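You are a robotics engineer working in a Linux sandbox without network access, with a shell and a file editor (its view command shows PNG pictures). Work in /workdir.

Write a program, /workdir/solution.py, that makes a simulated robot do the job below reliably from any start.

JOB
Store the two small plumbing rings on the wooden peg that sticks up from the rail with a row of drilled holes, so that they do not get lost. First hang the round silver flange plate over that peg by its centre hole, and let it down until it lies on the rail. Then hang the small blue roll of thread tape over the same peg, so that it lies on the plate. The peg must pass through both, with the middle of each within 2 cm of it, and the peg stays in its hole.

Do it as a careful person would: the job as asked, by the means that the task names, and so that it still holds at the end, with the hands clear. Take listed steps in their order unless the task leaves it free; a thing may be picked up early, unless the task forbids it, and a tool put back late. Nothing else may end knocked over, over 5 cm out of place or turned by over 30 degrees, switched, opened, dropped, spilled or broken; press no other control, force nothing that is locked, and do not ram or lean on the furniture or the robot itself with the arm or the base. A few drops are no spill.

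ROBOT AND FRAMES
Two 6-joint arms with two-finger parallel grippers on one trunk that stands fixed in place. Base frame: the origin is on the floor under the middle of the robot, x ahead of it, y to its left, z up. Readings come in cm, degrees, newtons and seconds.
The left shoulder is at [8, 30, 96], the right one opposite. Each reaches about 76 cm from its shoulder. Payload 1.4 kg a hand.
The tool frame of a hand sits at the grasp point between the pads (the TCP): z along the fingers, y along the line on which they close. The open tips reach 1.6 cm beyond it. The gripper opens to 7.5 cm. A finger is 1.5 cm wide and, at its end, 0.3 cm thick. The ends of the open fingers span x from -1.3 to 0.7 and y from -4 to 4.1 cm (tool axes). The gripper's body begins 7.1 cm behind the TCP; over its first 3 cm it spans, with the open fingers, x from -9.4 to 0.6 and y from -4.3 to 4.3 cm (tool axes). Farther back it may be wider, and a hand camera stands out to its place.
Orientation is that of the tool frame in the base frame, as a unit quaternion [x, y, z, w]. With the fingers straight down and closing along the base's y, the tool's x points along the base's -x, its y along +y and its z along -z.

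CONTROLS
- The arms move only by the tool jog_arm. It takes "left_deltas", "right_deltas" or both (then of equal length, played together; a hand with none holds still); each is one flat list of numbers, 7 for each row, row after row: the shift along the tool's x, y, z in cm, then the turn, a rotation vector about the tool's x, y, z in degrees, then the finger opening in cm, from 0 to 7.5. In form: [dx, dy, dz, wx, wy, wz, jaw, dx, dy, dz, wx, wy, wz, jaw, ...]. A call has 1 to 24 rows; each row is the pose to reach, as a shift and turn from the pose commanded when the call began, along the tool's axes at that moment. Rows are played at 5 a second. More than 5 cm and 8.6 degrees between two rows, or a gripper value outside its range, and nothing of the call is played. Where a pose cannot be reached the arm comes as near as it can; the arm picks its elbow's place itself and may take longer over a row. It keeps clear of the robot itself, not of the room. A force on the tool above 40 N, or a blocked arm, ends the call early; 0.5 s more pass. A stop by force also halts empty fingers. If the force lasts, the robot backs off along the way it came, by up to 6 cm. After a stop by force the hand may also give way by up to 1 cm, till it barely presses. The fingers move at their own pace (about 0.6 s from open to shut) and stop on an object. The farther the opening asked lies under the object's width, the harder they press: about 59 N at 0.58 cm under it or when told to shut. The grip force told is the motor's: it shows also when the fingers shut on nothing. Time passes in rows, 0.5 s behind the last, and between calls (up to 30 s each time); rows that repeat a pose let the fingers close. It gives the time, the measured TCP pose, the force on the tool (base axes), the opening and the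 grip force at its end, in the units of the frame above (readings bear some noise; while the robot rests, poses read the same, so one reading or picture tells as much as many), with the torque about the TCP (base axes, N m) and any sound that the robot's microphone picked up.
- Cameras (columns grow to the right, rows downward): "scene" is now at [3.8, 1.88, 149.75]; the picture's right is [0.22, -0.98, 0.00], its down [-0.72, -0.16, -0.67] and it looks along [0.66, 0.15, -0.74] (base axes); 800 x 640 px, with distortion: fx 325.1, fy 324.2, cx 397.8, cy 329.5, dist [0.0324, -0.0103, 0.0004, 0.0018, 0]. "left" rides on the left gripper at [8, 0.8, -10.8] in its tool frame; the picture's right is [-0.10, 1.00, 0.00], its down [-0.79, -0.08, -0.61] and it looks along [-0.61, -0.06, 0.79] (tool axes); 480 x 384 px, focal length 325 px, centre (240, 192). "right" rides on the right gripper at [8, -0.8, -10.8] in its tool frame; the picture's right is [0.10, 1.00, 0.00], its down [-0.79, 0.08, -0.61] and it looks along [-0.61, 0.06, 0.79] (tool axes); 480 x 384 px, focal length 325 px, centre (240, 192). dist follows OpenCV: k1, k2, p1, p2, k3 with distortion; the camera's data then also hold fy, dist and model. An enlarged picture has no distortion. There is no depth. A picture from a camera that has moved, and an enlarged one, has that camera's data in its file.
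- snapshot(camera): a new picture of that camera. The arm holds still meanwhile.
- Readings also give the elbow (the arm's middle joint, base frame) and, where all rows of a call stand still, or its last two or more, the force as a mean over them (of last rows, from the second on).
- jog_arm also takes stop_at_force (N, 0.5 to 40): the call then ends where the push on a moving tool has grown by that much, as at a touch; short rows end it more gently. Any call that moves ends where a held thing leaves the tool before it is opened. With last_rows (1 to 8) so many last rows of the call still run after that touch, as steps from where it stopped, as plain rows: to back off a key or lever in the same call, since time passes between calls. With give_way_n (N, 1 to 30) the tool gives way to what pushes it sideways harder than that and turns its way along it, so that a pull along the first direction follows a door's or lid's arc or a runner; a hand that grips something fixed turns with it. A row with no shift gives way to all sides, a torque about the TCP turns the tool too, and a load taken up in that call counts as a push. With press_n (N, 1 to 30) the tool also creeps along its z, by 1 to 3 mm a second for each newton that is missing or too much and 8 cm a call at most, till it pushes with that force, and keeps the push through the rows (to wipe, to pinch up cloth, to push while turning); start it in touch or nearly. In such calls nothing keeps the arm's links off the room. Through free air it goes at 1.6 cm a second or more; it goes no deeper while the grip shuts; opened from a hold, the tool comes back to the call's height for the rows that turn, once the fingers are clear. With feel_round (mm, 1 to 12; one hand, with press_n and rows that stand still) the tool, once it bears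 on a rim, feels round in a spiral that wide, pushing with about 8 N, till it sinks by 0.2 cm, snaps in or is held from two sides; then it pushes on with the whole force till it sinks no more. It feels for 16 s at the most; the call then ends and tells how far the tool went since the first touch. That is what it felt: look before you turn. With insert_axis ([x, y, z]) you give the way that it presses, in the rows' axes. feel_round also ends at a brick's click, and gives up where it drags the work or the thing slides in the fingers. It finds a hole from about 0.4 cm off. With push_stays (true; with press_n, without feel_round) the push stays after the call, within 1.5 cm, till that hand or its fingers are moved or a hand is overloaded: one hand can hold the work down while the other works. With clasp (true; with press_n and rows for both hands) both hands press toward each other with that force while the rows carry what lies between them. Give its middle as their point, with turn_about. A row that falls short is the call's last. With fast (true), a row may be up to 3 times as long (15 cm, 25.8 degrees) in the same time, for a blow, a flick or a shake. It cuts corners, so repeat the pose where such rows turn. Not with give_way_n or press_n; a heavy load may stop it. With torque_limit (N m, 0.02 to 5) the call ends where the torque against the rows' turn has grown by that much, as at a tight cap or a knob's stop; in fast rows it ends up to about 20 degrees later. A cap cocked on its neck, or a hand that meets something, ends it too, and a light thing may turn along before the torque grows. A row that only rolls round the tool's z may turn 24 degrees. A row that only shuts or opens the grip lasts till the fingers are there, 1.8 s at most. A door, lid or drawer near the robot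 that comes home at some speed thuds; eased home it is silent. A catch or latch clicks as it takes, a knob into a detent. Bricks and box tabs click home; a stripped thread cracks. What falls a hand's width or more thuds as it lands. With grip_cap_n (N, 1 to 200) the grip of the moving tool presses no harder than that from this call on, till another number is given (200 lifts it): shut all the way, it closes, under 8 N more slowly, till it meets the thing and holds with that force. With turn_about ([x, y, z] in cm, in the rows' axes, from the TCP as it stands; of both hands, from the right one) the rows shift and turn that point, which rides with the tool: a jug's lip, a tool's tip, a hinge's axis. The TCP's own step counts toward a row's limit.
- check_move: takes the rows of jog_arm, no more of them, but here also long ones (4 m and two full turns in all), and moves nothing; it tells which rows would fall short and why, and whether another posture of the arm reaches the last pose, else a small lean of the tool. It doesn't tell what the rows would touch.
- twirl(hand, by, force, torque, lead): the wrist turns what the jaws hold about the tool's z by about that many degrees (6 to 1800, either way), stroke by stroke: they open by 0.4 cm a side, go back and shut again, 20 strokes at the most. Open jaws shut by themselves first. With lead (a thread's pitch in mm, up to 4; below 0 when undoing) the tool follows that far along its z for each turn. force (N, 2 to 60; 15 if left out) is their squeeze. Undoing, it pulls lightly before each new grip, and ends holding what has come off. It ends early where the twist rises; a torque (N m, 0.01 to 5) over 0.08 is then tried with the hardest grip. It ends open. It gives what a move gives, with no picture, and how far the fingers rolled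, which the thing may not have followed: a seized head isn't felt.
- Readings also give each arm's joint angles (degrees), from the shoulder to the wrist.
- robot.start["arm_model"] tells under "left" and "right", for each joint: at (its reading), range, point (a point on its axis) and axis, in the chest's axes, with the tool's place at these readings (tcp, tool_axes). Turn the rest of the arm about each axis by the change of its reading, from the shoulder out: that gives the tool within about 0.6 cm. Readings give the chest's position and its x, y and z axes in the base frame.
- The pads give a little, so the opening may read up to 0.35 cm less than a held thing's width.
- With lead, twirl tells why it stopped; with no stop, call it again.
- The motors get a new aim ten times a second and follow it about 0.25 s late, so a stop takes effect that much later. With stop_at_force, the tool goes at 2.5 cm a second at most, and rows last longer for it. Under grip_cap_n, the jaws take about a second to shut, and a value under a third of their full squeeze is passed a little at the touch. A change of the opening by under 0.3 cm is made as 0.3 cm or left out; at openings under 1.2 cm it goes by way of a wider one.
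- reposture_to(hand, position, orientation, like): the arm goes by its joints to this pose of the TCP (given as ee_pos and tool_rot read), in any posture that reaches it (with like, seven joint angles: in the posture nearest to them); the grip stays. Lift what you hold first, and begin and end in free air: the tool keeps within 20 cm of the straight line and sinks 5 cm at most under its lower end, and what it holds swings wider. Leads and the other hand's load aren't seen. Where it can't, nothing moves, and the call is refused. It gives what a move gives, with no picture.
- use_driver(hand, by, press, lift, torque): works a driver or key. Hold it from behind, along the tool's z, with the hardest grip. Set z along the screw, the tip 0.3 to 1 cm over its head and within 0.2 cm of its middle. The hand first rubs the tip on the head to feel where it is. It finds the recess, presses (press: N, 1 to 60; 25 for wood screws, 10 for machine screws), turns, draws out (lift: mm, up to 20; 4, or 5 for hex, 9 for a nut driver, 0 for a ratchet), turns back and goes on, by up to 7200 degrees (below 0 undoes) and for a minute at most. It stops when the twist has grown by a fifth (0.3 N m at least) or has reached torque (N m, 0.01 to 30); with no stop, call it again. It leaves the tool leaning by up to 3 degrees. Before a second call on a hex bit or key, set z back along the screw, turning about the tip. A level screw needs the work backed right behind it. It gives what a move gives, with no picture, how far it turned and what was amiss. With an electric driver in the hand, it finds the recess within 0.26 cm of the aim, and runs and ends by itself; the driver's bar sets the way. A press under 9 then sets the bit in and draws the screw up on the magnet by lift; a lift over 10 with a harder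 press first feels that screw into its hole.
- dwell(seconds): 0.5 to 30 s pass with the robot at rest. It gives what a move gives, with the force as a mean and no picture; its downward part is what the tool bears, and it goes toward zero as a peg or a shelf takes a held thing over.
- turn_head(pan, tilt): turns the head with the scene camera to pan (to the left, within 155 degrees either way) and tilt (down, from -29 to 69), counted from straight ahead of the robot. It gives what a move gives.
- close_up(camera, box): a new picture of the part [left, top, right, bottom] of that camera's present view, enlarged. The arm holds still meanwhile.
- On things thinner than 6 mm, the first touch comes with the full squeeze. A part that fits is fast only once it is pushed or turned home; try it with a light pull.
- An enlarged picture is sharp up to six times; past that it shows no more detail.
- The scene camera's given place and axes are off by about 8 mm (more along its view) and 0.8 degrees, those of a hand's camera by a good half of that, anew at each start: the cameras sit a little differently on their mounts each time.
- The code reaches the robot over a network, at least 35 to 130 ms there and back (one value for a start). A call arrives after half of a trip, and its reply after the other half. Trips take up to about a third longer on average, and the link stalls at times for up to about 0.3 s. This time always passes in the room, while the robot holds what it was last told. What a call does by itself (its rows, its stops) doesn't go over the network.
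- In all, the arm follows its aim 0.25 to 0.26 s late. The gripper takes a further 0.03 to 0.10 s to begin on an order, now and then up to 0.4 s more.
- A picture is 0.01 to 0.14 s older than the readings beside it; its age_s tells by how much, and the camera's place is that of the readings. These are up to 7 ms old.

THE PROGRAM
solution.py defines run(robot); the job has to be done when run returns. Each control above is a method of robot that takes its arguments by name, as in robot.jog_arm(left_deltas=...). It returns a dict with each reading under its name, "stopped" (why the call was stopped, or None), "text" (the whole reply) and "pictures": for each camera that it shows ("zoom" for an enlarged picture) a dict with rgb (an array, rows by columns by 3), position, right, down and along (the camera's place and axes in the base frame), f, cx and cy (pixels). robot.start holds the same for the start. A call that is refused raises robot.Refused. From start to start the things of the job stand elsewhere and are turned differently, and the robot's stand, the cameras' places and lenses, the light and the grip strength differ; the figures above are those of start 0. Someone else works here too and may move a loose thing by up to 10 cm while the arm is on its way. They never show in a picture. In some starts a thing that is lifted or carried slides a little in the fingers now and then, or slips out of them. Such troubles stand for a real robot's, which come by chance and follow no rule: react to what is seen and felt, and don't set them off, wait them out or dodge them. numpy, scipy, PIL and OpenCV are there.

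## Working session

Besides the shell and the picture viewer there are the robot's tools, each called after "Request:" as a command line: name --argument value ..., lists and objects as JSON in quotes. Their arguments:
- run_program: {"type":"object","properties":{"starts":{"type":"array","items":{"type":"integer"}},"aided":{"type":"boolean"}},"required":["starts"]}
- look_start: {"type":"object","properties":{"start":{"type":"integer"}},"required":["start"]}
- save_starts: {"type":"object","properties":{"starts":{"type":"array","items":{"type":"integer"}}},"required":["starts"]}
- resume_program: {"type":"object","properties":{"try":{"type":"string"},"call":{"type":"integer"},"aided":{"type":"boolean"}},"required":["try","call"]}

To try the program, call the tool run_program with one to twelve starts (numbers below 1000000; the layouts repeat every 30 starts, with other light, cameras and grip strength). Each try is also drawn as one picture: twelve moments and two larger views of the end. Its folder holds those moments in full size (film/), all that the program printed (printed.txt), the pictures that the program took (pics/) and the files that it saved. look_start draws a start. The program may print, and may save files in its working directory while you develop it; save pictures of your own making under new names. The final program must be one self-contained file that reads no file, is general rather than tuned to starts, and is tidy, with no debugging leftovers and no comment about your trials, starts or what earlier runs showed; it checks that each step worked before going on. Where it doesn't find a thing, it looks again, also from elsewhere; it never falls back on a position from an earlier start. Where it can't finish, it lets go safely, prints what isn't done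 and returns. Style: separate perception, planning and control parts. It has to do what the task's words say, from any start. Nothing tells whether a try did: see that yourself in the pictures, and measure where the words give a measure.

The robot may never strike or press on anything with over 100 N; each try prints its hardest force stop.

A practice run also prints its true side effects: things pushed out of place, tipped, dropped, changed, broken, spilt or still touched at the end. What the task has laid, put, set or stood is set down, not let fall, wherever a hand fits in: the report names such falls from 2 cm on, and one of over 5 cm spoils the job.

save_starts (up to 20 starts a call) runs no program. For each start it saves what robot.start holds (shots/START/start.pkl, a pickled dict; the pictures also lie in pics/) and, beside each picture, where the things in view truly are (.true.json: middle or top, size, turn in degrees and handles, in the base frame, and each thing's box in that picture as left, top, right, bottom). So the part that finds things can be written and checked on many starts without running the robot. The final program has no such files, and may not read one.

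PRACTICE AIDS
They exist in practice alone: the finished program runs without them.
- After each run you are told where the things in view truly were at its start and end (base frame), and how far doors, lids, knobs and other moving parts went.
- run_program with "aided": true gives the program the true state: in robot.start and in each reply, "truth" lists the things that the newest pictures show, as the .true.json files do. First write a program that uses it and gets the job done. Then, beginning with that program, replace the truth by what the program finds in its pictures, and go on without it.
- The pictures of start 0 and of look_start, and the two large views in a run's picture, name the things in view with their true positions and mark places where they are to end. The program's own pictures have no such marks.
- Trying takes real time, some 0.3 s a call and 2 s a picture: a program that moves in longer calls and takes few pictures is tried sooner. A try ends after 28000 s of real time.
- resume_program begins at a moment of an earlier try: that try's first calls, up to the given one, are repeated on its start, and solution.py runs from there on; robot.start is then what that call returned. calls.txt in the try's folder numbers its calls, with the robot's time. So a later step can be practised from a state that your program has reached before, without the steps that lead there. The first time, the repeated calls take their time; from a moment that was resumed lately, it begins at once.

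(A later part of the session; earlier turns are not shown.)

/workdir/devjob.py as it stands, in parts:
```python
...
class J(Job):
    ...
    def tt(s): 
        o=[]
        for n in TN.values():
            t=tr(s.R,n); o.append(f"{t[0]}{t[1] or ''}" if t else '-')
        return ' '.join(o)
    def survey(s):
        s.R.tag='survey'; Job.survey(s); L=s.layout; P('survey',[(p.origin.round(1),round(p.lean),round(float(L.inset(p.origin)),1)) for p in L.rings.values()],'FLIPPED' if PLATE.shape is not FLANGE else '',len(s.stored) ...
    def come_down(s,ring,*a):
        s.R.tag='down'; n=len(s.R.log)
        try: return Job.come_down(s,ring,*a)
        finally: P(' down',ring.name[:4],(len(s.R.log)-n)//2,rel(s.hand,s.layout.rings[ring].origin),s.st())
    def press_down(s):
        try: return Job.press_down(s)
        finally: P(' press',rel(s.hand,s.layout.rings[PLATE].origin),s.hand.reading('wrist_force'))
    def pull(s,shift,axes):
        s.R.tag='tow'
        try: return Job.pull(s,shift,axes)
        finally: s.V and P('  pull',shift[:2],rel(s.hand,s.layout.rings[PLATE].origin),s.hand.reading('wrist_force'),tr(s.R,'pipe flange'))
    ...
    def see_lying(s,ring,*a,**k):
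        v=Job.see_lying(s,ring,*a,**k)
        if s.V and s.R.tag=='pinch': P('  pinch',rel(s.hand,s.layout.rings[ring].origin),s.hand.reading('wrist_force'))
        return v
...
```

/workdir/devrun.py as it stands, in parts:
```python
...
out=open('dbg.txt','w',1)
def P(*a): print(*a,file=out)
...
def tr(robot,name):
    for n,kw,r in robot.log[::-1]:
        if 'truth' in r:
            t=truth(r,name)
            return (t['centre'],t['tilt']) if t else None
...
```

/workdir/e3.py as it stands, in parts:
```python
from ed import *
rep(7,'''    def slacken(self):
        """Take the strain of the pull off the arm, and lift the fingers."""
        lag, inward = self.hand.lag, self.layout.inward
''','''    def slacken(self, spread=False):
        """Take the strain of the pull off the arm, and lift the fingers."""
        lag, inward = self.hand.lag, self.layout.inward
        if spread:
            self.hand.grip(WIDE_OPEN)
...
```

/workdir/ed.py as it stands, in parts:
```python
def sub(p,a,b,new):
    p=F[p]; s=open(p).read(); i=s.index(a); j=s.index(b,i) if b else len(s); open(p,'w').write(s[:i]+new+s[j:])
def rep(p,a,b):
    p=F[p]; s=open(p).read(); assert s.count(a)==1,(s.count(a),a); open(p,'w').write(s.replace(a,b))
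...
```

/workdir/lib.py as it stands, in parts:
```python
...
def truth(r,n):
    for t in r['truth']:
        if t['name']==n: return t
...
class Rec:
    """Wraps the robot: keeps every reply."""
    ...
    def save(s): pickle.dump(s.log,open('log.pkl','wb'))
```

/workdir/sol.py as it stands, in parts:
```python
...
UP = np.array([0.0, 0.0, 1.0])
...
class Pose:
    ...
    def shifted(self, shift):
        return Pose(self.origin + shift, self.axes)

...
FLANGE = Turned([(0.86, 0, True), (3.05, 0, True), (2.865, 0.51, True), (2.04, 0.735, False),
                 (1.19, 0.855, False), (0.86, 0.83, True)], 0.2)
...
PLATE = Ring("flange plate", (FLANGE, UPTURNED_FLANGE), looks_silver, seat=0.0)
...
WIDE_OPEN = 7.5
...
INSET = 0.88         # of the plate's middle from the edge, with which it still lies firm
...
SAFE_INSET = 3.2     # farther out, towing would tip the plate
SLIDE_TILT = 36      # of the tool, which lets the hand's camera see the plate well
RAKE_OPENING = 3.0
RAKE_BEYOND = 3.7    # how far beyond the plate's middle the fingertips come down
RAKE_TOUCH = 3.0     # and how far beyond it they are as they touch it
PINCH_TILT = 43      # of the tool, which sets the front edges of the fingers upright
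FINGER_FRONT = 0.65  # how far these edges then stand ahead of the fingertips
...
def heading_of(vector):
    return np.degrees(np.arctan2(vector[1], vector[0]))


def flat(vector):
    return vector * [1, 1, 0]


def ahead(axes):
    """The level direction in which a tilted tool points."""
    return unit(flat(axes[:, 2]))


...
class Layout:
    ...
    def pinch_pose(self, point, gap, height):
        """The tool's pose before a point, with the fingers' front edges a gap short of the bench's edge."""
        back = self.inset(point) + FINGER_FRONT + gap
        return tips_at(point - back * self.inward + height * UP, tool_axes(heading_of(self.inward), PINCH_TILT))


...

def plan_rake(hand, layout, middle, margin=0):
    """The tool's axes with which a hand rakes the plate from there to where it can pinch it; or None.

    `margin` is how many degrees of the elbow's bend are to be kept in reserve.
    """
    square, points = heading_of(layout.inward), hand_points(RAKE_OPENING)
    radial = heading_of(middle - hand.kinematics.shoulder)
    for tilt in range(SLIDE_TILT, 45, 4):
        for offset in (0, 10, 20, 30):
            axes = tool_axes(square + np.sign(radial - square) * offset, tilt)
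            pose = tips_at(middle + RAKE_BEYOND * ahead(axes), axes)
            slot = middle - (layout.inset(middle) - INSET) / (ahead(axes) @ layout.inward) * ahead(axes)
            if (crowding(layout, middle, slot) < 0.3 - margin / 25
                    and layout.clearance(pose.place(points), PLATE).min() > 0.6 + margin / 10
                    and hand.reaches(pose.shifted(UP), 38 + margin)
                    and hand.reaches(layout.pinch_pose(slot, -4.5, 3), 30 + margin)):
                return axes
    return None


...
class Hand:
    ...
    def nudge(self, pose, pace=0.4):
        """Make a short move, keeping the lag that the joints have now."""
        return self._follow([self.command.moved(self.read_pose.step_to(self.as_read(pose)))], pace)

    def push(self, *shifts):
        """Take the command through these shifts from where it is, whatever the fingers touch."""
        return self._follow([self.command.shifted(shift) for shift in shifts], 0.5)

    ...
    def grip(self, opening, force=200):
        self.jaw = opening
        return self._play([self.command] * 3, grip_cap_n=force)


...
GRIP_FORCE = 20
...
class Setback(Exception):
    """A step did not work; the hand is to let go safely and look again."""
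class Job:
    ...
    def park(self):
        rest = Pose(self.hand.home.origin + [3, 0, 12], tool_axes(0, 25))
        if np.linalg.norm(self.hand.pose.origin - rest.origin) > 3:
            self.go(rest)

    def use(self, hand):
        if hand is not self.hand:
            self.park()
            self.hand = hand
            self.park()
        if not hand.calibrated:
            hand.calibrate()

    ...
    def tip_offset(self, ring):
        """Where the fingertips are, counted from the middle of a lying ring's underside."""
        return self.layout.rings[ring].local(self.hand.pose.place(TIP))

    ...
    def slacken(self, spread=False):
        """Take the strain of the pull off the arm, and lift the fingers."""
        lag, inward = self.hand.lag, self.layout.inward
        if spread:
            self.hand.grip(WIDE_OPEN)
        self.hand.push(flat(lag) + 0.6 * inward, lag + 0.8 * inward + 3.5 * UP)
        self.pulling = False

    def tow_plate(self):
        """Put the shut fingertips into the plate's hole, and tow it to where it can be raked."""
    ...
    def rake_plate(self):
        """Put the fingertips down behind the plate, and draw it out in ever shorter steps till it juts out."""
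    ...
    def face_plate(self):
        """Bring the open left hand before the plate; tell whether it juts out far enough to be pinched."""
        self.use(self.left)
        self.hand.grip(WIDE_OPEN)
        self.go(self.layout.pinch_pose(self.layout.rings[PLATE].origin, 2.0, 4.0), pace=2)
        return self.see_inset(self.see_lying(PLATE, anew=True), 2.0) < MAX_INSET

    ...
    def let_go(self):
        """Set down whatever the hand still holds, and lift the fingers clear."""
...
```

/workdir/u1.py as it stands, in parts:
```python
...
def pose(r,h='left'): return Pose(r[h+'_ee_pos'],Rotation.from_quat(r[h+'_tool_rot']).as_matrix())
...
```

```bash
cd /workdir && cat src/p6*.py
```

```text
# --------------------------------------------------------------------------
# Control: the arm
# --------------------------------------------------------------------------

class Kinematics:
    """The arm's six moving joints, from the model that the robot tells."""

    ELBOW = 2

    def __init__(self, start, hand):
        model, chest = start["arm_model"][hand], Pose(start["chest position"], np.transpose(start["chest axes"]))
        limits = np.array(model["range"], float)
        self.moving = limits[:, 1] > limits[:, 0]
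        self.limits = limits[self.moving] + [3, -3]
        self.rest = np.array(model["at"], float)[self.moving]
        self.points = chest.place(np.array(model["point"])[self.moving])
        self.axes = unit(np.array(model["axis"])[self.moving]) @ chest.axes.T
        self.tool = chest @ Pose(model["tcp"], Rotation.from_matrix(np.transpose(model["tool_axes"])).as_matrix())
        self.shoulder = self.points[0]

    def forward(self, angles):
        """The tool's pose, and its step for one degree of each joint."""
        link, lines = Pose(np.zeros(3)), []
        for point, axis, angle in zip(self.points, self.axes, angles - self.rest):
            lines.append((link.place(point), link.axes @ axis))
            rotation = turn(axis * angle)
            link = link @ Pose(point - rotation @ point, rotation)
        tool = link @ self.tool
        columns = [np.r_[np.radians(np.cross(axis, tool.origin - point)), axis] for point, axis in lines]
        return tool, np.column_stack(columns)

    def solve(self, pose):
        """Joint angles for a pose, or None if it is out of reach."""
        angles = self.rest.copy()
        for _ in range(40):
            tool, jacobian = self.forward(angles)
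            step = tool.step_to(pose)
            if np.abs(step).max() < 0.01:
                return angles
            change = np.linalg.solve(jacobian.T @ jacobian + 1e-5 * np.eye(6), jacobian.T @ step)
            angles = np.clip(angles + change / max(1, np.abs(change).max() / 15), *self.limits.T)
            angles[self.ELBOW] = max(angles[self.ELBOW], 18)
        return None

    def reaches(self, pose, bend):
        """Whether the arm gets there with its elbow still bent by that many degrees."""
        angles = self.solve(pose)
        return angles is not None and angles[self.ELBOW] >= bend

    def within_reach(self, pose):
        """The pose, drawn in toward the shoulder or else tilted away from it as far as is needed."""
        inward = unit(flat(self.shoulder - pose.origin))
        for distance in np.arange(0, 12, 0.25):
            for tilt in (0, 4 * distance):
                eased = pose.moved(np.r_[distance * inward, tilt * np.cross(UP, inward)])
                if self.reaches(eased, 26):
                    return eased
        return pose


class Hand:
    """An arm with its gripper and camera.

    Its poses are the readings, turned by `skew`: the sag of the arm, as told by
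    things of known orientation that the camera has seen.
    """

    def __init__(self, robot, name):
        self.robot, self.name = robot, name
        self.kinematics = Kinematics(robot.start, name)
        self.reply = robot.start
        self.skew = np.eye(3)
        self.home = self.command = self.read_pose
        self.jaw = WIDE_OPEN
        self.calibrated = False
        self.mount = self.home.inverse() @ camera_pose(robot.start["pictures"][name])

    def reading(self, what):
        return self.reply[f"{self.name}_{what}"]

    @property
    def read_pose(self):
        return Pose(self.reading("ee_pos"), Rotation.from_quat(self.reading("tool_rot")).as_matrix())

    @property
    def pose(self):
        read = self.read_pose
        return Pose(read.origin, self.skew @ read.axes)

    @property
    def lag(self):
        """How far the tool lies from its command; shifting the command by this takes the strain off the arm."""
        return self.read_pose.origin - self.command.origin

    def as_read(self, pose):
        return Pose(pose.origin, self.skew.T @ pose.axes)

    def reaches(self, pose, bend=36):
        return self.kinematics.reaches(self.as_read(pose), bend)

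    # ---- seeing

    def _picture(self):
        return self.robot.snapshot(camera=self.name)["pictures"][self.name]

    def look(self):
        """A new picture, with the fingers masked out."""
        fingers = [self.pose.place(outline) for outline in Fingers(self.reading("opening")).outlines]
        return View(self._picture(), self.pose @ self.mount).without(*fingers, margin=1)

    def calibrate(self):
        """Find where the camera truly sits, from the outline of the fingers."""
        fit = find_fingers(View(self._picture(), self.mount), self.reading("opening"))
        if fit:
            self.mount, self.calibrated = fit.inverse() @ self.mount, True

    def align(self, view, seen, true_axes):
        """Correct the skew, and the view, by a thing whose axes are known; give its pose after the correction."""
        sag = turn_vector(true_axes @ seen.axes.T @ self.skew)
        if np.linalg.norm(sag) > 10:
            return seen
        self.skew = turn(sag)
        relative, view.camera = view.camera.inverse() @ seen, self.pose @ self.mount
        return view.camera @ relative

    # ---- moving

    def _play(self, commands, **options):
        while commands:
            rows = []
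            for command in commands[:24]:
                relative = self.command.inverse() @ command
                rows += [*relative.origin, *turn_vector(relative.axes), self.jaw]
            self.reply = self.robot.jog_arm(**{f"{self.name}_deltas": [float(n) for n in rows]}, **options)
            self.command, commands = commands[:24][-1], commands[24:]
            if self.reply["stopped"] or "out of reach" in self.reply["text"]:
                self.command = self.read_pose
                return False
        return True

    def _follow(self, commands, pace):
        rows = [self.kinematics.within_reach(row) for row in subdivide(self.command, commands, pace, 5)]
        rows = subdivide(self.command, rows, 4.5, 8)
        return self._play(rows + 2 * rows[-1:])

    def travel(self, *poses, pace=2.0):
        """Go through poses in free air, to within the centimetre or so by which the joints lag."""
        return self._follow([self.as_read(pose) for pose in poses], pace)

    def nudge(self, pose, pace=0.4):
        """Make a short move, keeping the lag that the joints have now."""
        return self._follow([self.command.moved(self.read_pose.step_to(self.as_read(pose)))], pace)

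    def push(self, *shifts):
        """Take the command through these shifts from where it is, whatever the fingers touch."""
        return self._follow([self.command.shifted(shift) for shift in shifts], 0.5)

    def rise(self, height):
        """Go straight up, beyond what it takes to stop pressing down."""
        return self.push((height + max(self.lag[2], 0)) * UP)

    def grip(self, opening, force=200):
        self.jaw = opening
        return self._play([self.command] * 3, grip_cap_n=force)
```

```bash
cd /workdir && cat src/p7*.py
```

```text
# --------------------------------------------------------------------------
# Control: the job
# --------------------------------------------------------------------------

GRIP_FORCE = 20
MAX_SETBACKS = 14
MAX_REPEATS = 5  # of one and the same setback


class Setback(Exception):
    """A step did not work; the hand is to let go safely and look again."""


class Job:
    def __init__(self, robot):
        self.head = Head(robot)
        self.left, self.right = Hand(robot, "left"), Hand(robot, "right")
        self.hand = self.left
        self.layout = None
        self.stored = []              # the rings last seen in their places on the peg
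        self.ring = self.held = None  # the ring in the fingers, and its pose in the tool's frame
        self.depth = PINCH_DEPTH
        self.pulling = False          # whether the fingertips may be down in or behind the plate

    # ---- getting about

    def go(self, goal, pace=3.0):
        way = plan_carry(self.hand, self.layout, goal, self.ring, self.held) if self.layout else [goal]
        self.hand.travel(*way, pace=pace)

    def park(self):
        rest = Pose(self.hand.home.origin + [3, 0, 12], tool_axes(0, 25))
        if np.linalg.norm(self.hand.pose.origin - rest.origin) > 3:
            self.go(rest)

    def use(self, hand):
        if hand is not self.hand:
            self.park()
            self.hand = hand
            self.park()
        if not hand.calibrated:
            hand.calibrate()

    # ---- looking

    def overlook(self):
        """The layout as the scene camera shows it, or None."""
        view = self.head.look(WORK_AREA[0], 45)
        found = search_rail(view, self.head.look, self.layout and (self.layout.rail, self.layout.rail_pose))
        edge = found and find_edge(view, found[1].origin - Rail.HEIGHT * UP, np.arange(4, 30, 0.1), 25)
        if edge is None:
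            return None
        layout = Layout(found[0], upright(found[1]), edge)
        for ring in RINGS:
            layout.note(ring, search_ring(view, ring, layout.bench_height, self.head.look))
        return layout

    def survey(self):
        """Find the things with the scene camera, turning the head if need be, and check them with the hand's."""
        self.park()
        self.use(self.left)
        layout = self.overlook()
        for pan in (-20, 20):
            if layout and all(ring in layout.rings or ring in self.stored for ring in RINGS):
                break
            self.head.face(WORK_AREA[0], pan)
            layout = self.overlook() or layout
        if layout is None:
            raise Setback("the rail with the peg is not to be seen")
        self.layout = layout
        self.inspect()
        for count, ring in enumerate(RINGS, 1):
            if ring not in self.stored and ring in layout.rings and layout.is_seated(ring, layout.rings[ring]):
                self.stored = list(RINGS[:count])

    def search_by_hand(self, ring):
        """Look for a ring with the hand's camera, from several places over the bench's edge."""
        layout = self.layout
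        for side in (-8, -20, 6):
            point = layout.peg + side * layout.edge.axes[:, 1] - (layout.inset(layout.peg) + 3) * layout.inward
            self.go(pointing_at(self.hand, point + 8 * UP, 25))
            layout.note(ring, search_ring(self.hand.look(), ring, layout.bench_height))
            if ring in layout.rings:
                return
        raise Setback(f"the {ring.name} is not to be seen")

    def see_rail(self, view, shift, lean):
        layout = self.layout
        bare = view.without(*[ring.hull(layout.seat(ring)) for ring in self.stored])
        seen = find_rail(bare, layout.rail, layout.rail_pose, shift, lean)
        seen = seen or find_rail(bare, layout.rail, layout.rail_pose, 1.8, 3)
        if seen is None:
            raise Setback("the rail is not where it was")
        seen = self.hand.align(view, seen, layout.rail_pose.axes)
        layout.shift(seen.place(layout.rail.peg_foot) - layout.peg)

    def inspect(self):
        """Look at the peg from close by, and note which rings lie on it; the roll's height tells of the plate."""
        hand, layout = self.hand, self.layout
        pose = pointing_at(hand, layout.peg + (PEG.height + 2) * UP, 47)
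        self.go(pose.shifted(-7 * ahead(pose.axes)))
        view = hand.look()
        self.see_rail(view, 1.5, 2.5)
        self.stored = []
        for count, ring in reversed(list(enumerate(RINGS, 1))):
            seen = find_ring(view, ring, layout.seat(ring), 0.4, 1.5)
            if seen is not None and layout.is_seated(ring, seen):
                self.stored = list(RINGS[:count])
                layout.rings.update({ring: layout.seat(ring) for ring in self.stored})
                return

    def see_lying(self, ring, anew=False):
        """Find a ring near where it was; give the view, with the ring masked out."""
        layout, view, expected = self.layout, self.hand.look(), self.layout.rings[ring]
        grazing = view.steepness(expected) < GRAZING
        if anew:
            seen = find_ring(view, ring, expected, 1.5, 2)
        else:
            seen = track_ring(view, ring, expected, *((0.4, 0.5) if grazing else (0.6, 1.2)))
        seen = seen or find_ring(view, ring, expected, 1.5, 12)
        if seen is None:
            raise Setback(f"the {ring.name} is not where it was")
        if seen.lean < 7:
            seen = upright(seen) if grazing else self.hand.align(view, seen, upright(seen).axes)
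        if not self.pulling and np.linalg.norm(seen.origin - expected.origin) < 2.5:
            layout.shift(seen.origin - expected.origin)
        layout.rings[ring] = seen
        return view.without(ring.hull(seen))

    def see_inset(self, view, play):
        """How far the plate's middle lies from the bench's edge, which is sought within some cm of where it was."""
        layout, middle = self.layout, self.layout.rings[PLATE].origin
        edge = find_edge(view, middle, layout.inset(middle) + np.arange(-play, play, 0.04), 12)
        if edge is None:
            raise Setback("the bench's edge is not where it was")
        layout.edge = edge
        return layout.inset(middle)

    def tip_offset(self, ring):
        """Where the fingertips are, counted from the middle of a lying ring's underside."""
        return self.layout.rings[ring].local(self.hand.pose.place(TIP))

    def holds(self, ring):
        return self.hand.reading("gripper_force") > GRIP_FORCE / 3 and self.hand.reading("opening") < ring.width + 0.15

    def see_held(self):
        """Find how the ring sits in the fingers now; give the view, with the ring masked out."""
        ring, hand = self.ring, self.hand
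        if not self.holds(ring):
            raise Setback(f"the {ring.name} is not between the fingers")
        view, expected = hand.look(), hand.pose @ self.held
        seen = track_ring(view, ring, expected, 0.2, 1.5) or track_ring(view, ring, expected, 0.7, 10)
        if seen is None:
            raise Setback(f"the {ring.name} is not to be seen between the fingers")
        self.held = hand.pose.inverse() @ seen
        return view.without(ring.hull(seen))

    def see_over_peg(self, shift=0.4, lean=1.0):
        """Where the held ring is, counted from the foot of the peg."""
        self.see_rail(self.see_held(), shift, lean)
        return self.hand.pose.place(self.held.origin) - self.layout.peg

    # ---- coming down on a ring

    def hand_for(self, ring):
        """The left hand, unless the right one gets at a ring with far more ease."""
        left, right = (least_tilt(hand, self.layout.rings[ring].origin + UP) for hand in (self.left, self.right))
        if left <= max(right, 44) and plan_approach(self.left, self.layout, ring) is not None:
            return self.left
        return self.right

    def come_down(self, ring, opening, plan, stages, beyond=0.0):
        """Bring the fingertips over a ring, or some way beyond its middle, through (height, play) stages.

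        `plan` gives the tool's axes for that, or None. The axes that were used are returned.
        """
        def aim(height):
            return self.layout.rings[ring].place(height * UP) + beyond * ahead(axes)

        hand, axes = self.hand, plan()
        if axes is None:
            raise Setback(f"there is no way to the {ring.name}")
        hand.grip(opening, GRIP_FORCE)
        self.go(tips_at(aim(4.5) - 2 * ahead(axes), axes))
        self.see_lying(ring, anew=True)
        better = plan()
        axes = axes if better is None else better
        for height, play in stages:
            for _ in range(4):
                hand.nudge(tips_at(aim(height), axes))
                self.see_lying(ring)
                miss = (hand.pose.place(TIP) - aim(height)) @ self.layout.rings[ring].axes
                if np.linalg.norm(flat(miss)) < play and miss[2] < play + 0.3:
                    break
        if np.linalg.norm(flat(miss)) > 0.7 or miss[2] > 0.7:
            raise Setback(f"the fingers do not get to the {ring.name}")
        return axes

    # ---- sliding the plate to the edge

    def press_down(self):
        """Press the fingertips lightly on what the plate lies on."""
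        self.pulling = True
        normal = self.layout.rings[PLATE].axes[:, 2]
        self.hand.push(-(self.tip_offset(PLATE)[2] + 0.7) * normal)
        self.see_lying(PLATE)

    def pull(self, shift, axes):
        """Move the fingertips, and the plate with them, by a level shift; give the view from there."""
        hand, layout = self.hand, self.layout
        before, sink = hand.pose.place(TIP), max(self.tip_offset(PLATE)[2] - 0.3, 0)
        hand.nudge(tips_at(before + flat(shift) - 2 * sink * UP, axes), pace=0.5)
        layout.rings[PLATE] = layout.rings[PLATE].shifted(flat(hand.pose.place(TIP) - before))
        return self.see_lying(PLATE)

    def slacken(self, spread=False):
        """Take the strain of the pull off the arm, and lift the fingers."""
        lag, inward = self.hand.lag, self.layout.inward
        if spread:
            self.hand.grip(WIDE_OPEN)
        self.hand.push(flat(lag) + 0.6 * inward, lag + 0.8 * inward + 3.5 * UP)
        self.pulling = False

    def tow_plate(self):
        """Put the shut fingertips into the plate's hole, and tow it to where it can be raked."""
        self.use(self.hand_for(PLATE))
        hand, layout = self.hand, self.layout
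        self.come_down(PLATE, 0, lambda: plan_approach(hand, layout, PLATE), [(2.4, 0.4), (1.3, 0.25)], -0.25)
        way = plan_tow(hand, self.left, layout)
        if way is None:
            raise Setback(f"there is no way to the bench's edge for the {PLATE.name}")
        self.press_down()
        for point in way:
            axes = pointing_at(hand, point, max(SLIDE_TILT, least_tilt(hand, point))).axes
            for _ in range(4):
                self.pull(point - layout.rings[PLATE].origin, axes)
                offset = self.tip_offset(PLATE)
                if np.linalg.norm(flat(offset)) > 1.0 or offset[2] > 0.8:
                    raise Setback(f"the fingers are not in the hole of the {PLATE.name}")
                if np.linalg.norm(flat(point - layout.rings[PLATE].origin)) < 0.8:
                    break
        self.slacken()

    def rake_plate(self):
        """Put the fingertips down behind the plate, and draw it out in ever shorter steps till it juts out."""
        self.use(self.left)
        hand, layout = self.hand, self.layout
        axes = self.come_down(PLATE, RAKE_OPENING, lambda: plan_rake(hand, layout, layout.rings[PLATE].origin),
                              [(1.5, 0.4)], RAKE_BEYOND)
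        self.press_down()
        inset, play = layout.inset(layout.rings[PLATE].origin), 2.0
        for _ in range(14):
            slack = max(np.linalg.norm(flat(self.tip_offset(PLATE))) - RAKE_TOUCH, 0)
            step = max(inset - SAFE_INSET + 0.6, 0 if slack > 0.25 else min(inset - INSET, 0.6))
            view = self.pull(-(slack + step / (ahead(axes) @ layout.inward)) * ahead(axes), hand.pose.axes)
            if np.linalg.norm(flat(self.tip_offset(PLATE))) < RAKE_TOUCH - 0.8:
                raise Setback(f"the fingers have slid over the {PLATE.name}")
            inset = layout.inset(layout.rings[PLATE].origin)
            if inset < SAFE_INSET + 0.5:
                inset, play = self.see_inset(view, play), 0.8
                if inset < INSET + 0.14:
                    break
        # The hand sways as it slackens, so the fingers first part from the plate, lest they push it over the edge.
        hand.push(0.3 * ahead(axes))
        self.slacken(spread=True)

    # ---- taking a ring

    def close_on(self, ring):
        hand = self.hand
        hand.grip(ring.width + 0.4)
        hand.grip(ring.width - 1.6, GRIP_FORCE)
        if not self.holds(ring) or hand.reading("opening") < ring.width - 1.0:
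            raise Setback(f"the {ring.name} does not stay between the fingers")
        self.ring, self.held = ring, hand.pose.inverse() @ self.layout.rings[ring]

    def face_plate(self):
        """Bring the open left hand before the plate; tell whether it juts out far enough to be pinched."""
        self.use(self.left)
        self.hand.grip(WIDE_OPEN)
        self.go(self.layout.pinch_pose(self.layout.rings[PLATE].origin, 2.0, 4.0), pace=2)
        return self.see_inset(self.see_lying(PLATE, anew=True), 2.0) < MAX_INSET

    def pinch_plate(self):
        """Go down before the edge and forward till the fingers touch it, then take the plate and lift it."""
        hand, layout = self.hand, self.layout

        def miss(gap, height):
            return layout.pinch_pose(layout.rings[PLATE].origin, gap, height).place(TIP) - hand.pose.place(TIP)

        for height, play in ((1.0, 0.8), (0.25 - self.depth, 0.25)):
            for _ in range(4):
                hand.nudge(layout.pinch_pose(layout.rings[PLATE].origin, 1.3, height))
                self.see_lying(PLATE)
                if np.abs(miss(1.3, height)[1:]).max() < play:
                    break
        way = [flat(miss(-0.8, 0))]
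        for _ in range(5):
            hand.push(*way)
            self.see_lying(PLATE)
            short, aside, up = miss(0, -self.depth) @ layout.edge.axes
            if short < 0 or hand.lag @ layout.inward < -0.8:
                short = 0
            if short < 0.2 and abs(aside) < 0.5 and abs(up) < 0.25:
                break
            fix = layout.edge.axes @ [min(short, 1.0), aside, up]
            way = [fix - 2 * layout.inward, fix]
        if short > 0.6 or abs(aside) > 0.7 or abs(up) > 0.4:
            raise Setback(f"the fingers do not get round the {PLATE.name}")
        self.close_on(PLATE)
        lift = self.depth + 0.9
        raised = hand.lag * [0.4, 0.4, 1] + lift * UP
        hand.push(raised, raised + 0.3 * UP + plan_retreat(hand, layout, self.held, lift) * layout.inward)
        self.see_held()

    def grasp(self, ring):
        """Take a ring by its sides where it lies; for the upturned plate's low rim the fingertips touch the bench."""
        hand, height = self.hand, ring.shape.height
        self.come_down(ring, ring.opening, lambda: plan_approach(hand, self.layout, ring),
                       [(height + 1.7, 0.45), (height + 0.4, 0.3), (GRASP_HEIGHT, 0.25)])
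        if ring is PLATE:
            hand.push(-(self.tip_offset(ring)[2] + 0.6) * UP)
        self.close_on(ring)
        hand.rise(2.6)
        self.see_held()

    # ---- letting it down

    def room_below(self, floor):
        """How far the held ring can sink till it, or the fingers, meet a surface at that height."""
        pose = self.hand.pose
        return min(self.ring.hull(pose @ self.held)[:, 2].min(), pose.place(TIP)[2] - 0.05) - floor

    def release(self):
        hand = self.hand
        self.layout.rings[self.ring] = upright(hand.pose @ self.held)
        hand.grip(self.ring.opening)
        self.ring = None
        hand.rise(3.5)

    def put_down(self, spot):
        """Carry the held ring to a spot on the bench, and let go of it there."""
        hand = self.hand
        axes = plan_holding(hand, self.held, spot + 2 * UP)
        self.go(holding_at(spot + 3.5 * UP, hand.pose.axes if axes is None else axes, self.held), pace=1.2)
        for _ in range(3):
            room = self.room_below(spot[2])
            if room < 0.3:
                break
            hand.nudge(hand.pose.shifted(-(room + 0.3) * UP))
        self.release()

    def hang(self):
        hand, layout, ring = self.hand, self.layout, self.ring

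        def planned():
            axes = plan_holding(hand, self.held, layout.peg + (PEG.height + 1.5) * UP)
            if axes is None:
                raise Setback(f"the {ring.name} sits askew in the fingers")
            return axes

        def over_peg(height, short=0.0):
            return holding_at(layout.peg + height * UP - short * ahead(axes), axes, self.held)

        axes = planned()
        self.go(over_peg(PEG.height + 2.3, 7.5), pace=1.5)
        self.see_over_peg(1.2, 2)
        axes = planned()
        hand.travel(over_peg(PEG.height + 2.3), pace=1)
        offset = self.see_over_peg()
        for _ in range(4):
            if np.linalg.norm(flat(offset)) < 0.2:
                break
            hand.nudge(over_peg(PEG.height + 1.6))
            offset = self.see_over_peg()
        stalls = 0
        for _ in range(10):
            height, room = offset[2], self.room_below(layout.seat(ring).origin[2])
            if room < 0.2 + 0.25 * stalls:
                return self.release()
            if stalls == 3:
                break
            hand.nudge(over_peg(height - min(1.1, room + 0.3)))
            offset = self.see_over_peg()
            stalls = stalls + 1 if height - offset[2] < 0.15 else 0
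        raise Setback(f"the {ring.name} does not go down the peg")

    def let_go(self):
        """Set down whatever the hand still holds, and lift the fingers clear."""
        hand, layout, ring = self.hand, self.layout, self.ring
        if self.pulling:
            self.slacken()
        if ring is PLATE:
            self.depth = FIRM_DEPTH
        if ring and self.holds(ring):
            middle = hand.pose.place(self.held.origin)
            offset, spot = middle - layout.peg, plan_spot([hand], layout, ring, middle)
            if spot is None or (np.hypot(*offset[:2]) < 0.8 and offset[2] < PEG.height - 0.5):
                self.release()
            else:
                self.put_down(spot)
        self.ring = None
        hand.grip(WIDE_OPEN)

    # ---- the steps of the job

    def fetch_by_edge(self):
        layout = self.layout
        for _ in range(4):
            middle = layout.rings[PLATE].origin
            if layout.inset(middle) > MAX_INSET or not self.left.reaches(layout.pinch_pose(middle, 0, 0), 30):
                if not layout.lies_on_bench(PLATE) or plan_rake(self.left, layout, middle, margin=3) is None:
                    self.tow_plate()
                self.rake_plate()
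            if self.face_plate():
                return self.pinch_plate()
        raise Setback(f"the {PLATE.name} does not get to the bench's edge")

    def fetch(self, ring):
        """Get a ring into the left hand; the right one moves it first where need be."""
        layout = self.layout
        if ring not in layout.rings:
            self.search_by_hand(ring)
        if ring.shape is FLANGE:
            return self.fetch_by_edge()
        if plan_approach(self.left, layout, ring) is None:
            spot = plan_spot([self.left, self.right], layout, ring, layout.rings[ring].origin)
            if spot is None:
                raise Setback(f"there is no room for the {ring.name}")
            self.use(self.right)
            self.grasp(ring)
            self.put_down(spot)
            self.use(self.left)
        self.grasp(ring)

    def work(self):
        self.survey()
        for ring in RINGS:
            if ring not in self.stored:
                self.fetch(ring)
                self.hang()
                self.stored.append(ring)
                self.inspect()
                if ring not in self.stored:
                    raise Setback(f"the {ring.name} does not lie in its place")


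def run(robot):
    job, setbacks = Job(robot), []
    while len(setbacks) < MAX_SETBACKS and all(setbacks.count(setback) < MAX_REPEATS for setback in setbacks):
        try:
            job.work()
            break
        except (Setback, robot.Refused) as trouble:
            setbacks.append(str(trouble))
            print(f"Setback: {trouble}.")
            job.let_go()
    job.park()
    for ring in RINGS:
        print(f"Done: the {ring.name} lies on the peg." if ring in job.stored
              else f"Not done: the {ring.name} is not on the peg.")
```

View /workdir/start0/pics/000_scene.png

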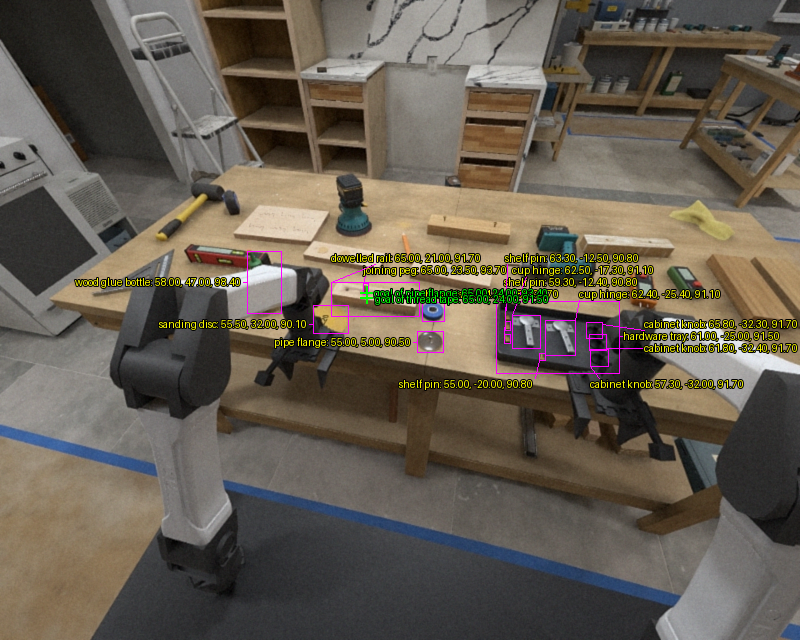

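```bash
cd /workdir && cat devjob.py stub.py rep.sh mont.py ed.py build.py; cat exp_slack.py; ls runs | tail -30; ls shots | tr '\n' ' '
```

```text
from devrun import *
import traceback
class J(Job):
    def __init__(s,robot): Job.__init__(s,robot); s.R=robot; s.V=True; s.e0=tr(robot,'pipe flange'); s.e0=s.e0 and s.e0[0][0]-7.6
    def st(s): H=s.hand; return f"{H.name[0]} t{H.reply['time']:.0f} tr{tilt_roll(H).round(0)} op{H.reading('opening')} {H.reading('gripper_force')}N el{H.reading('joint angles')[3]:.0f}"
    def tt(s): 
        o=[]
        for n in TN.values():
            t=tr(s.R,n); o.append(f"{t[0]}{t[1] or ''}" if t else '-')
        return ' '.join(o)
    def survey(s):
        s.R.tag='survey'; Job.survey(s); L=s.layout; P('survey',[(p.origin.round(1),round(p.lean),round(float(L.inset(p.origin)),1)) for p in L.rings.values()],'FLIPPED' if PLATE.shape is not FLANGE else '',len(s.stored),s.tt())
    def come_down(s,ring,*a):
        s.R.tag='down'; n=len(s.R.log)
        try: return Job.come_down(s,ring,*a)
        finally: P(' down',ring.name[:4],(len(s.R.log)-n)//2,rel(s.hand,s.layout.rings[ring].origin),s.st())
    def press_down(s):
        try: return Job.press_down(s)
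        finally: P(' press',rel(s.hand,s.layout.rings[PLATE].origin),s.hand.reading('wrist_force'))
    def pull(s,shift,axes):
        s.R.tag='tow'
        try: return Job.pull(s,shift,axes)
        finally: s.V and P('  pull',shift[:2],rel(s.hand,s.layout.rings[PLATE].origin),s.hand.reading('wrist_force'),tr(s.R,'pipe flange'))
    def see_inset(s,*a):
        i=Job.see_inset(s,*a); t=tr(s.R,'pipe flange'); P('   inset %.2f'%i,'true',t and s.e0 and round(t[0][0]-s.e0,1),'head %.1f'%heading_of(s.layout.inward)); return i
    def see_lying(s,ring,*a,**k):
        v=Job.see_lying(s,ring,*a,**k)
        if s.V and s.R.tag=='pinch': P('  pinch',rel(s.hand,s.layout.rings[ring].origin),s.hand.reading('wrist_force'))
        return v
    def pinch_plate(s):
        s.R.tag='pinch'; Job.pinch_plate(s); P('pinched',rel(s.hand,s.hand.pose.place(s.held.origin)),s.st(),s.tt())
    def release(s):
        H=s.hand; P(' release',s.ring.name[:4],'room %.2f'%s.room_below(s.layout.seat(s.ring).origin[2]),'lag',H.lag,'lean %.0f'%((H.pose@s.held).lean),s.tt()); Job.release(s)
    def grasp(s,ring):
        Job.grasp(s,ring); P('grasped',rel(s.hand,s.hand.pose.place(s.held.origin)),s.st(),s.tt())
    def put_down(s,p):
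        s.R.tag='put'; Job.put_down(s,p); P('put',p.round(1),s.st(),s.tt())
    def see_over_peg(s,*a):
        s.R.tag='hang'
        o=Job.see_over_peg(s,*a); t=tr(s.R,TN[s.ring.name]); g=tr(s.R,'joining peg')
        if s.V: P('  both',o,'true',t and g and np.array(t[0])-g[0]+[0,0,.3-s.ring.shape.height/2],t and t[1],'lean %.0f'%((s.hand.pose@s.held).lean),s.st())
        return o
    def inspect(s,*a):
        s.R.tag='inspect'; Job.inspect(s,*a); 
        if s.stored: P('inspect',len(s.stored),s.tt())
def drive(robot,cls=J,rounds=6):
    robot=Rec(robot)
    try:
        j=cls(robot)
        for k in range(rounds):
            try: j.work(); break
            except Setback as e:
                P('SETBACK',e,j.st(),j.tt()); j.let_go()
        j.park(); P('END',j.st(),j.tt())
    finally: robot.save()
def resume(robot,run,call,rounds=6):
    import pickle
    log=pickle.load(open(f'/workdir/runs/{run}/log.pkl','rb'))
    now=robot.start; robot=Rec(robot); robot.start=log[0][2]
    try:
        j=J(robot)
        for H in (j.left,j.right): H.reply=now; H.command=H.read_pose
        for k in range(rounds):
            try: j.work(); break
            except Setback as e:
                P('SETBACK',e,j.st(),j.tt()); j.let_go()
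        j.park(); P('END',j.st(),j.tt())
    finally: robot.save()
import sys; sys.path.insert(0,'/workdir')
from devjob import *
def run(robot): drive(robot)
for d in runs/$1_start*; do echo "== $d"; grep -v "  pull\|  pinch\|  both\|   inset\|^ down\|^ press" $d/dbg.txt | sed 's/array//g' | cut -c1-170 | head -${2:-16}; done
import sys
from PIL import Image, ImageDraw
d=sys.argv[1]; names=sys.argv[2:]
ims=[]
for n in names:
    im=Image.open(f"{d}/pics/{n}.png").convert("RGB").resize((480,384))
    ImageDraw.Draw(im).text((5,5),n,fill=(255,0,0)); ims.append(im)
c=3; r=(len(ims)+c-1)//c
M=Image.new("RGB",(480*c,384*r))
for i,im in enumerate(ims): M.paste(im,(480*(i%c),384*(i//c)))
M.save("/tmp/m.png")
def sub(p,a,b,new):
    p=F[p]; s=open(p).read(); i=s.index(a); j=s.index(b,i) if b else len(s); open(p,'w').write(s[:i]+new+s[j:])
def rep(p,a,b):
    p=F[p]; s=open(p).read(); assert s.count(a)==1,(s.count(a),a); open(p,'w').write(s.replace(a,b))
import glob
F={int(f.split('/')[-1][1]):f for f in glob.glob('/workdir/src/p*.py')}; F['dev']='/workdir/devjob.py'
import glob,sys
out=sys.argv[1] if len(sys.argv)>1 else '/workdir/sol.py'
open(out,'w').write('\n\n'.join(open(f).read() for f in sorted(glob.glob('/workdir/src/p*.py'))))
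from devjob import *
def run(robot):
    robot=Rec(robot); j=J(robot); j.V=False
    try: go(j,robot)
    finally: robot.save()
def go(j,robot):
    rng=np.random.default_rng(int(abs(robot.start['left_ee_pos'][0]*1e4)))
    j.survey(); L=j.layout; H=j.left
    def X():
        r=robot.snapshot(camera='left'); t=truth(r,'pipe flange'); return np.array(t['centre'][:2])
    order=list(rng.permutation(list('ABCDE')))*3
    for k,v in enumerate(order[:12]):
      try:
        if plan_rake(H,L,L.rings[PLATE].origin,margin=3) is None: j.tow_plate()
        j.use(H)
        axes=j.come_down(PLATE,RAKE_OPENING,lambda: plan_rake(H,L,L.rings[PLATE].origin),[(1.5,.4)],RAKE_BEYOND)
        j.press_down(); x0=X()
        for _ in range(5):
            slack=max(np.linalg.norm(flat(j.tip_offset(PLATE)))-RAKE_TOUCH,0)
            j.pull(-(slack+(.3 if slack<.25 else 0))*ahead(axes),H.pose.axes)
            x1=X()
            if slack<.25 and np.linalg.norm(x1-x0)>.15: break
        a=ahead(axes); lag=H.lag; p0=H.pose.place(TIP); o=f'VAR {v} hd {heading_of(a):.0f} lag {lag@a:.1f} {lag[2]:.1f} |'
        def note():
            nonlocal o; d=H.pose.place(TIP)-p0; o+=' tip %.2f %.2f %.2f pl %.1f |'%(d@a,d@np.cross(UP,a),d[2],(X()-x1)[0])
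        if v=='A': H.push(.3*a); note(); H.grip(7.5); note(); lag=H.lag; H.push(flat(lag)+.6*a,lag+.8*a+3.5*UP); note()
        if v=='B': H.push(flat(lag)+1.0*a); note(); H.push(lag*UP+.5*a+3.5*UP); note()
        if v=='C': H.push(flat(lag)+.3*a); note(); H.grip(7.5); note(); H.push(lag*UP+.8*a+3.5*UP); note()
        if v=='D': c=H.command.shifted(lag+1.2*a+UP); H._play([c,c,c]); note(); H.push(2.5*UP); note()
        if v=='E': H.push(flat(lag)+2.2*a); note(); H.push(lag*UP+3.5*UP); note()
        j.pulling=False; P(o,x1); j.see_lying(PLATE,anew=True)
        if X()[0]-j.e0<2.0:
            m=L.rings[PLATE].origin; ax=plan_approach(H,L,PLATE)
            j.come_down(PLATE,0,lambda: ax,[(2.4,.4),(1.3,.25)],-.25); j.press_down()
            for _ in range(2): j.pull(m+2.2*L.inward-L.rings[PLATE].origin,ax)
            j.slacken()
      except Setback as e:
        P('SETBACK',e,j.tt()); j.let_go(); j.survey(); L=j.layout
        if PLATE not in L.rings: break
    j.park()
045_start60
046_start90
046_start91
046_start92
046_start93
046_start94
046_start95
046_start96
046_start97
046_start98
046_start99
047_start100
047_start101
047_start102
047_start103
047_start104
047_start105
047_start106
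047_start107
047_start108
047_start109
048_start106
048_start108
048_start92
049_start108
050_start108
051_start108
052_start100
052_start107
052_start108
0 1 10 11 12 13 14 15 16 17 18 19 2 20 21 22 23 24 25 26 27 28 29 3 4 5 6 7 8 9 
```

```bash
cd /workdir && cp -r src src_v1 && cat devrun.py | head -60 && cat > e6.py <<'EOF'
from ed import *
rep(5,'''RAKE_OPENING = 3.0
RAKE_BEYOND = 3.7    # how far beyond the plate's middle the fingertips come down
RAKE_TOUCH = 3.0     # and how far beyond it they are as they touch it
''','''RAKE_OPENING = 4.2
RAKE_BEYOND = 3.4    # how far beyond the plate's middle the fingertips come down
JAW_STROKE = 0.7     # how far the fingers, behind the plate, can wedge it out by closing
''')
rep(5,'''def plan_rake(hand''','''def rake_touch(opening):
    """How far beyond the plate's middle the fingertips are, when fingers that far apart touch its rim."""
    return np.sqrt(FLANGE.corners[2, 0] ** 2 - (opening / 2) ** 2) + 0.55


def plan_rake(hand''')
sub(7,'''    def rake_plate(self):''','''    # ---- taking a ring''','''    def rake_plate(self):
        """Put the fingertips down behind the plate, and draw it out till it juts out.

        The arm moves by jerks, so the last millimetres are left to the fingers, which wedge the plate out as they close.
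        """
        self.use(self.left)
        hand, layout = self.hand, self.layout
        axes = self.come_down(PLATE, RAKE_OPENING, lambda: plan_rake(hand, layout, layout.rings[PLATE].origin),
                              [(1.5, 0.4)], RAKE_BEYOND)
        view, play = self.press_down(), 2.0
        for _ in range(18):
            inset = layout.inset(layout.rings[PLATE].origin)
            if inset < SAFE_INSET + 0.5:
                inset, play = self.see_inset(view, play), 0.8
            if inset < INSET + 0.08:
                break
            beyond, slant = np.linalg.norm(flat(self.tip_offset(PLATE))), ahead(axes) @ layout.inward
            slack = beyond - rake_touch(hand.jaw)
            if slack < -0.8:
                raise Setback(f"the fingers have slid over the {PLATE.name}")
            way = max(slack, 0) + (inset - INSET) / slant
            if hand.jaw < RAKE_OPENING or way < JAW_STROKE + 0.1:
                openings = np.arange(hand.jaw - 0.35, 1.2, -0.1)
                if len(openings):
                    hand.grip(openings[np.abs(rake_touch(openings) - rake_touch(hand.jaw) - way / 2).argmin()], GRIP_FORCE)
                else:
                    hand.grip(RAKE_OPENING, GRIP_FORCE)
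                view = self.see_lying(PLATE)
            else:
                step = max(way - 1.8, min(way - JAW_STROKE + 0.1, 0.7))
                view = self.pull(-step * ahead(axes), hand.pose.axes)
        hand.grip(WIDE_OPEN)
        self.slacken()

''')
sub(7,'''    def slacken(self, spread=False):''','''    def tow_plate''','''    def slacken(self):
        """Take the strain of the pull off the arm, and lift the fingers."""
        lag, inward = self.hand.lag, self.layout.inward
        self.hand.push(flat(lag) + 0.6 * inward, lag + 0.8 * inward + 3.5 * UP)
        self.pulling = False

''')
rep(7,'''        self.hand.push(-(self.tip_offset(PLATE)[2] + 0.7) * normal)
        self.see_lying(PLATE)''','''        self.hand.push(-(self.tip_offset(PLATE)[2] + 0.7) * normal)
        return self.see_lying(PLATE)''')
EOF
python e6.py && python build.py && cat > exp_rake.py <<'EOF'
from devjob import *
class K(J):
    off=0
    def see_inset(s,view,play):
        i=Job.see_inset(s,view,play); t=tr(s.R,'pipe flange'); H=s.hand
        s.o+=' [w%.1f %.2f/%.1f s%.1f]'%(H.jaw,i,t[0][0]-s.e0 if t else -9,np.linalg.norm(flat(s.tip_offset(PLATE)))-rake_touch(min(H.jaw,5)))
        return i
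def run(robot):
    robot=Rec(robot); j=K(robot); j.V=False
    try: go(j,robot)
    finally: robot.save()
def go(j,robot):
    j.survey(); L=j.layout; H=j.left
    def X():
        r=robot.snapshot(camera='left'); t=truth(r,'pipe flange'); return np.array(t['centre'][:2])
    for k in range(4):
      try:
        j.o=''
        if plan_rake(H,L,L.rings[PLATE].origin,margin=3) is None and k==0: j.tow_plate()
        j.rake_plate(); j.o+=' hd %.0f END %.2f'%(heading_of(ahead(H.pose.axes)),X()[0]-j.e0)
        ok=j.face_plate(); P('RAKE',j.o,ok)
        H.grip(0); m=L.rings[PLATE].origin
        for _ in range(2):
            H.nudge(L.pinch_pose(L.rings[PLATE].origin,3.2,-0.3)); j.see_lying(PLATE)
        H.push((3.2 if k%2==0 else 2.2)*L.inward); H.push(-3*L.inward+0*UP,-3*L.inward+4*UP)
        H.grip(7.5); L.rings[PLATE]=L.rings[PLATE].shifted(1.2*L.inward); j.see_lying(PLATE,anew=True)
      except Setback as e:
        P('SETBACK',e,j.o,j.tt()); j.let_go(); j.survey(); L=j.layout
        if PLATE not in L.rings: break
    j.park()
EOF
cat > solution.py <<'EOF'
import sys; sys.path.insert(0,'/workdir')
from exp_rake import *
EOF
```

```text
import sys,time; sys.path.insert(0,'/workdir')
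from lib import Rec,truth
import sol
from sol import *
del run
np.set_printoptions(linewidth=250,suppress=True,precision=2)
out=open('dbg.txt','w',1)
def P(*a): print(*a,file=out)
TN={'flange plate':'pipe flange','roll of tape':'thread tape'}
def tr(robot,name):
    for n,kw,r in robot.log[::-1]:
        if 'truth' in r:
            t=truth(r,name)
            return (t['centre'],t['tilt']) if t else None
def rel(H,p):
    a=ahead(H.pose.axes); d=H.pose.place(TIP)-p; return np.array([d@a,d@np.cross(UP,a),d[2]])
def tilt_roll(H):
    R=H.pose.axes; return np.degrees([np.arccos(-R[2,2]),np.arcsin(R[2,1])])
```

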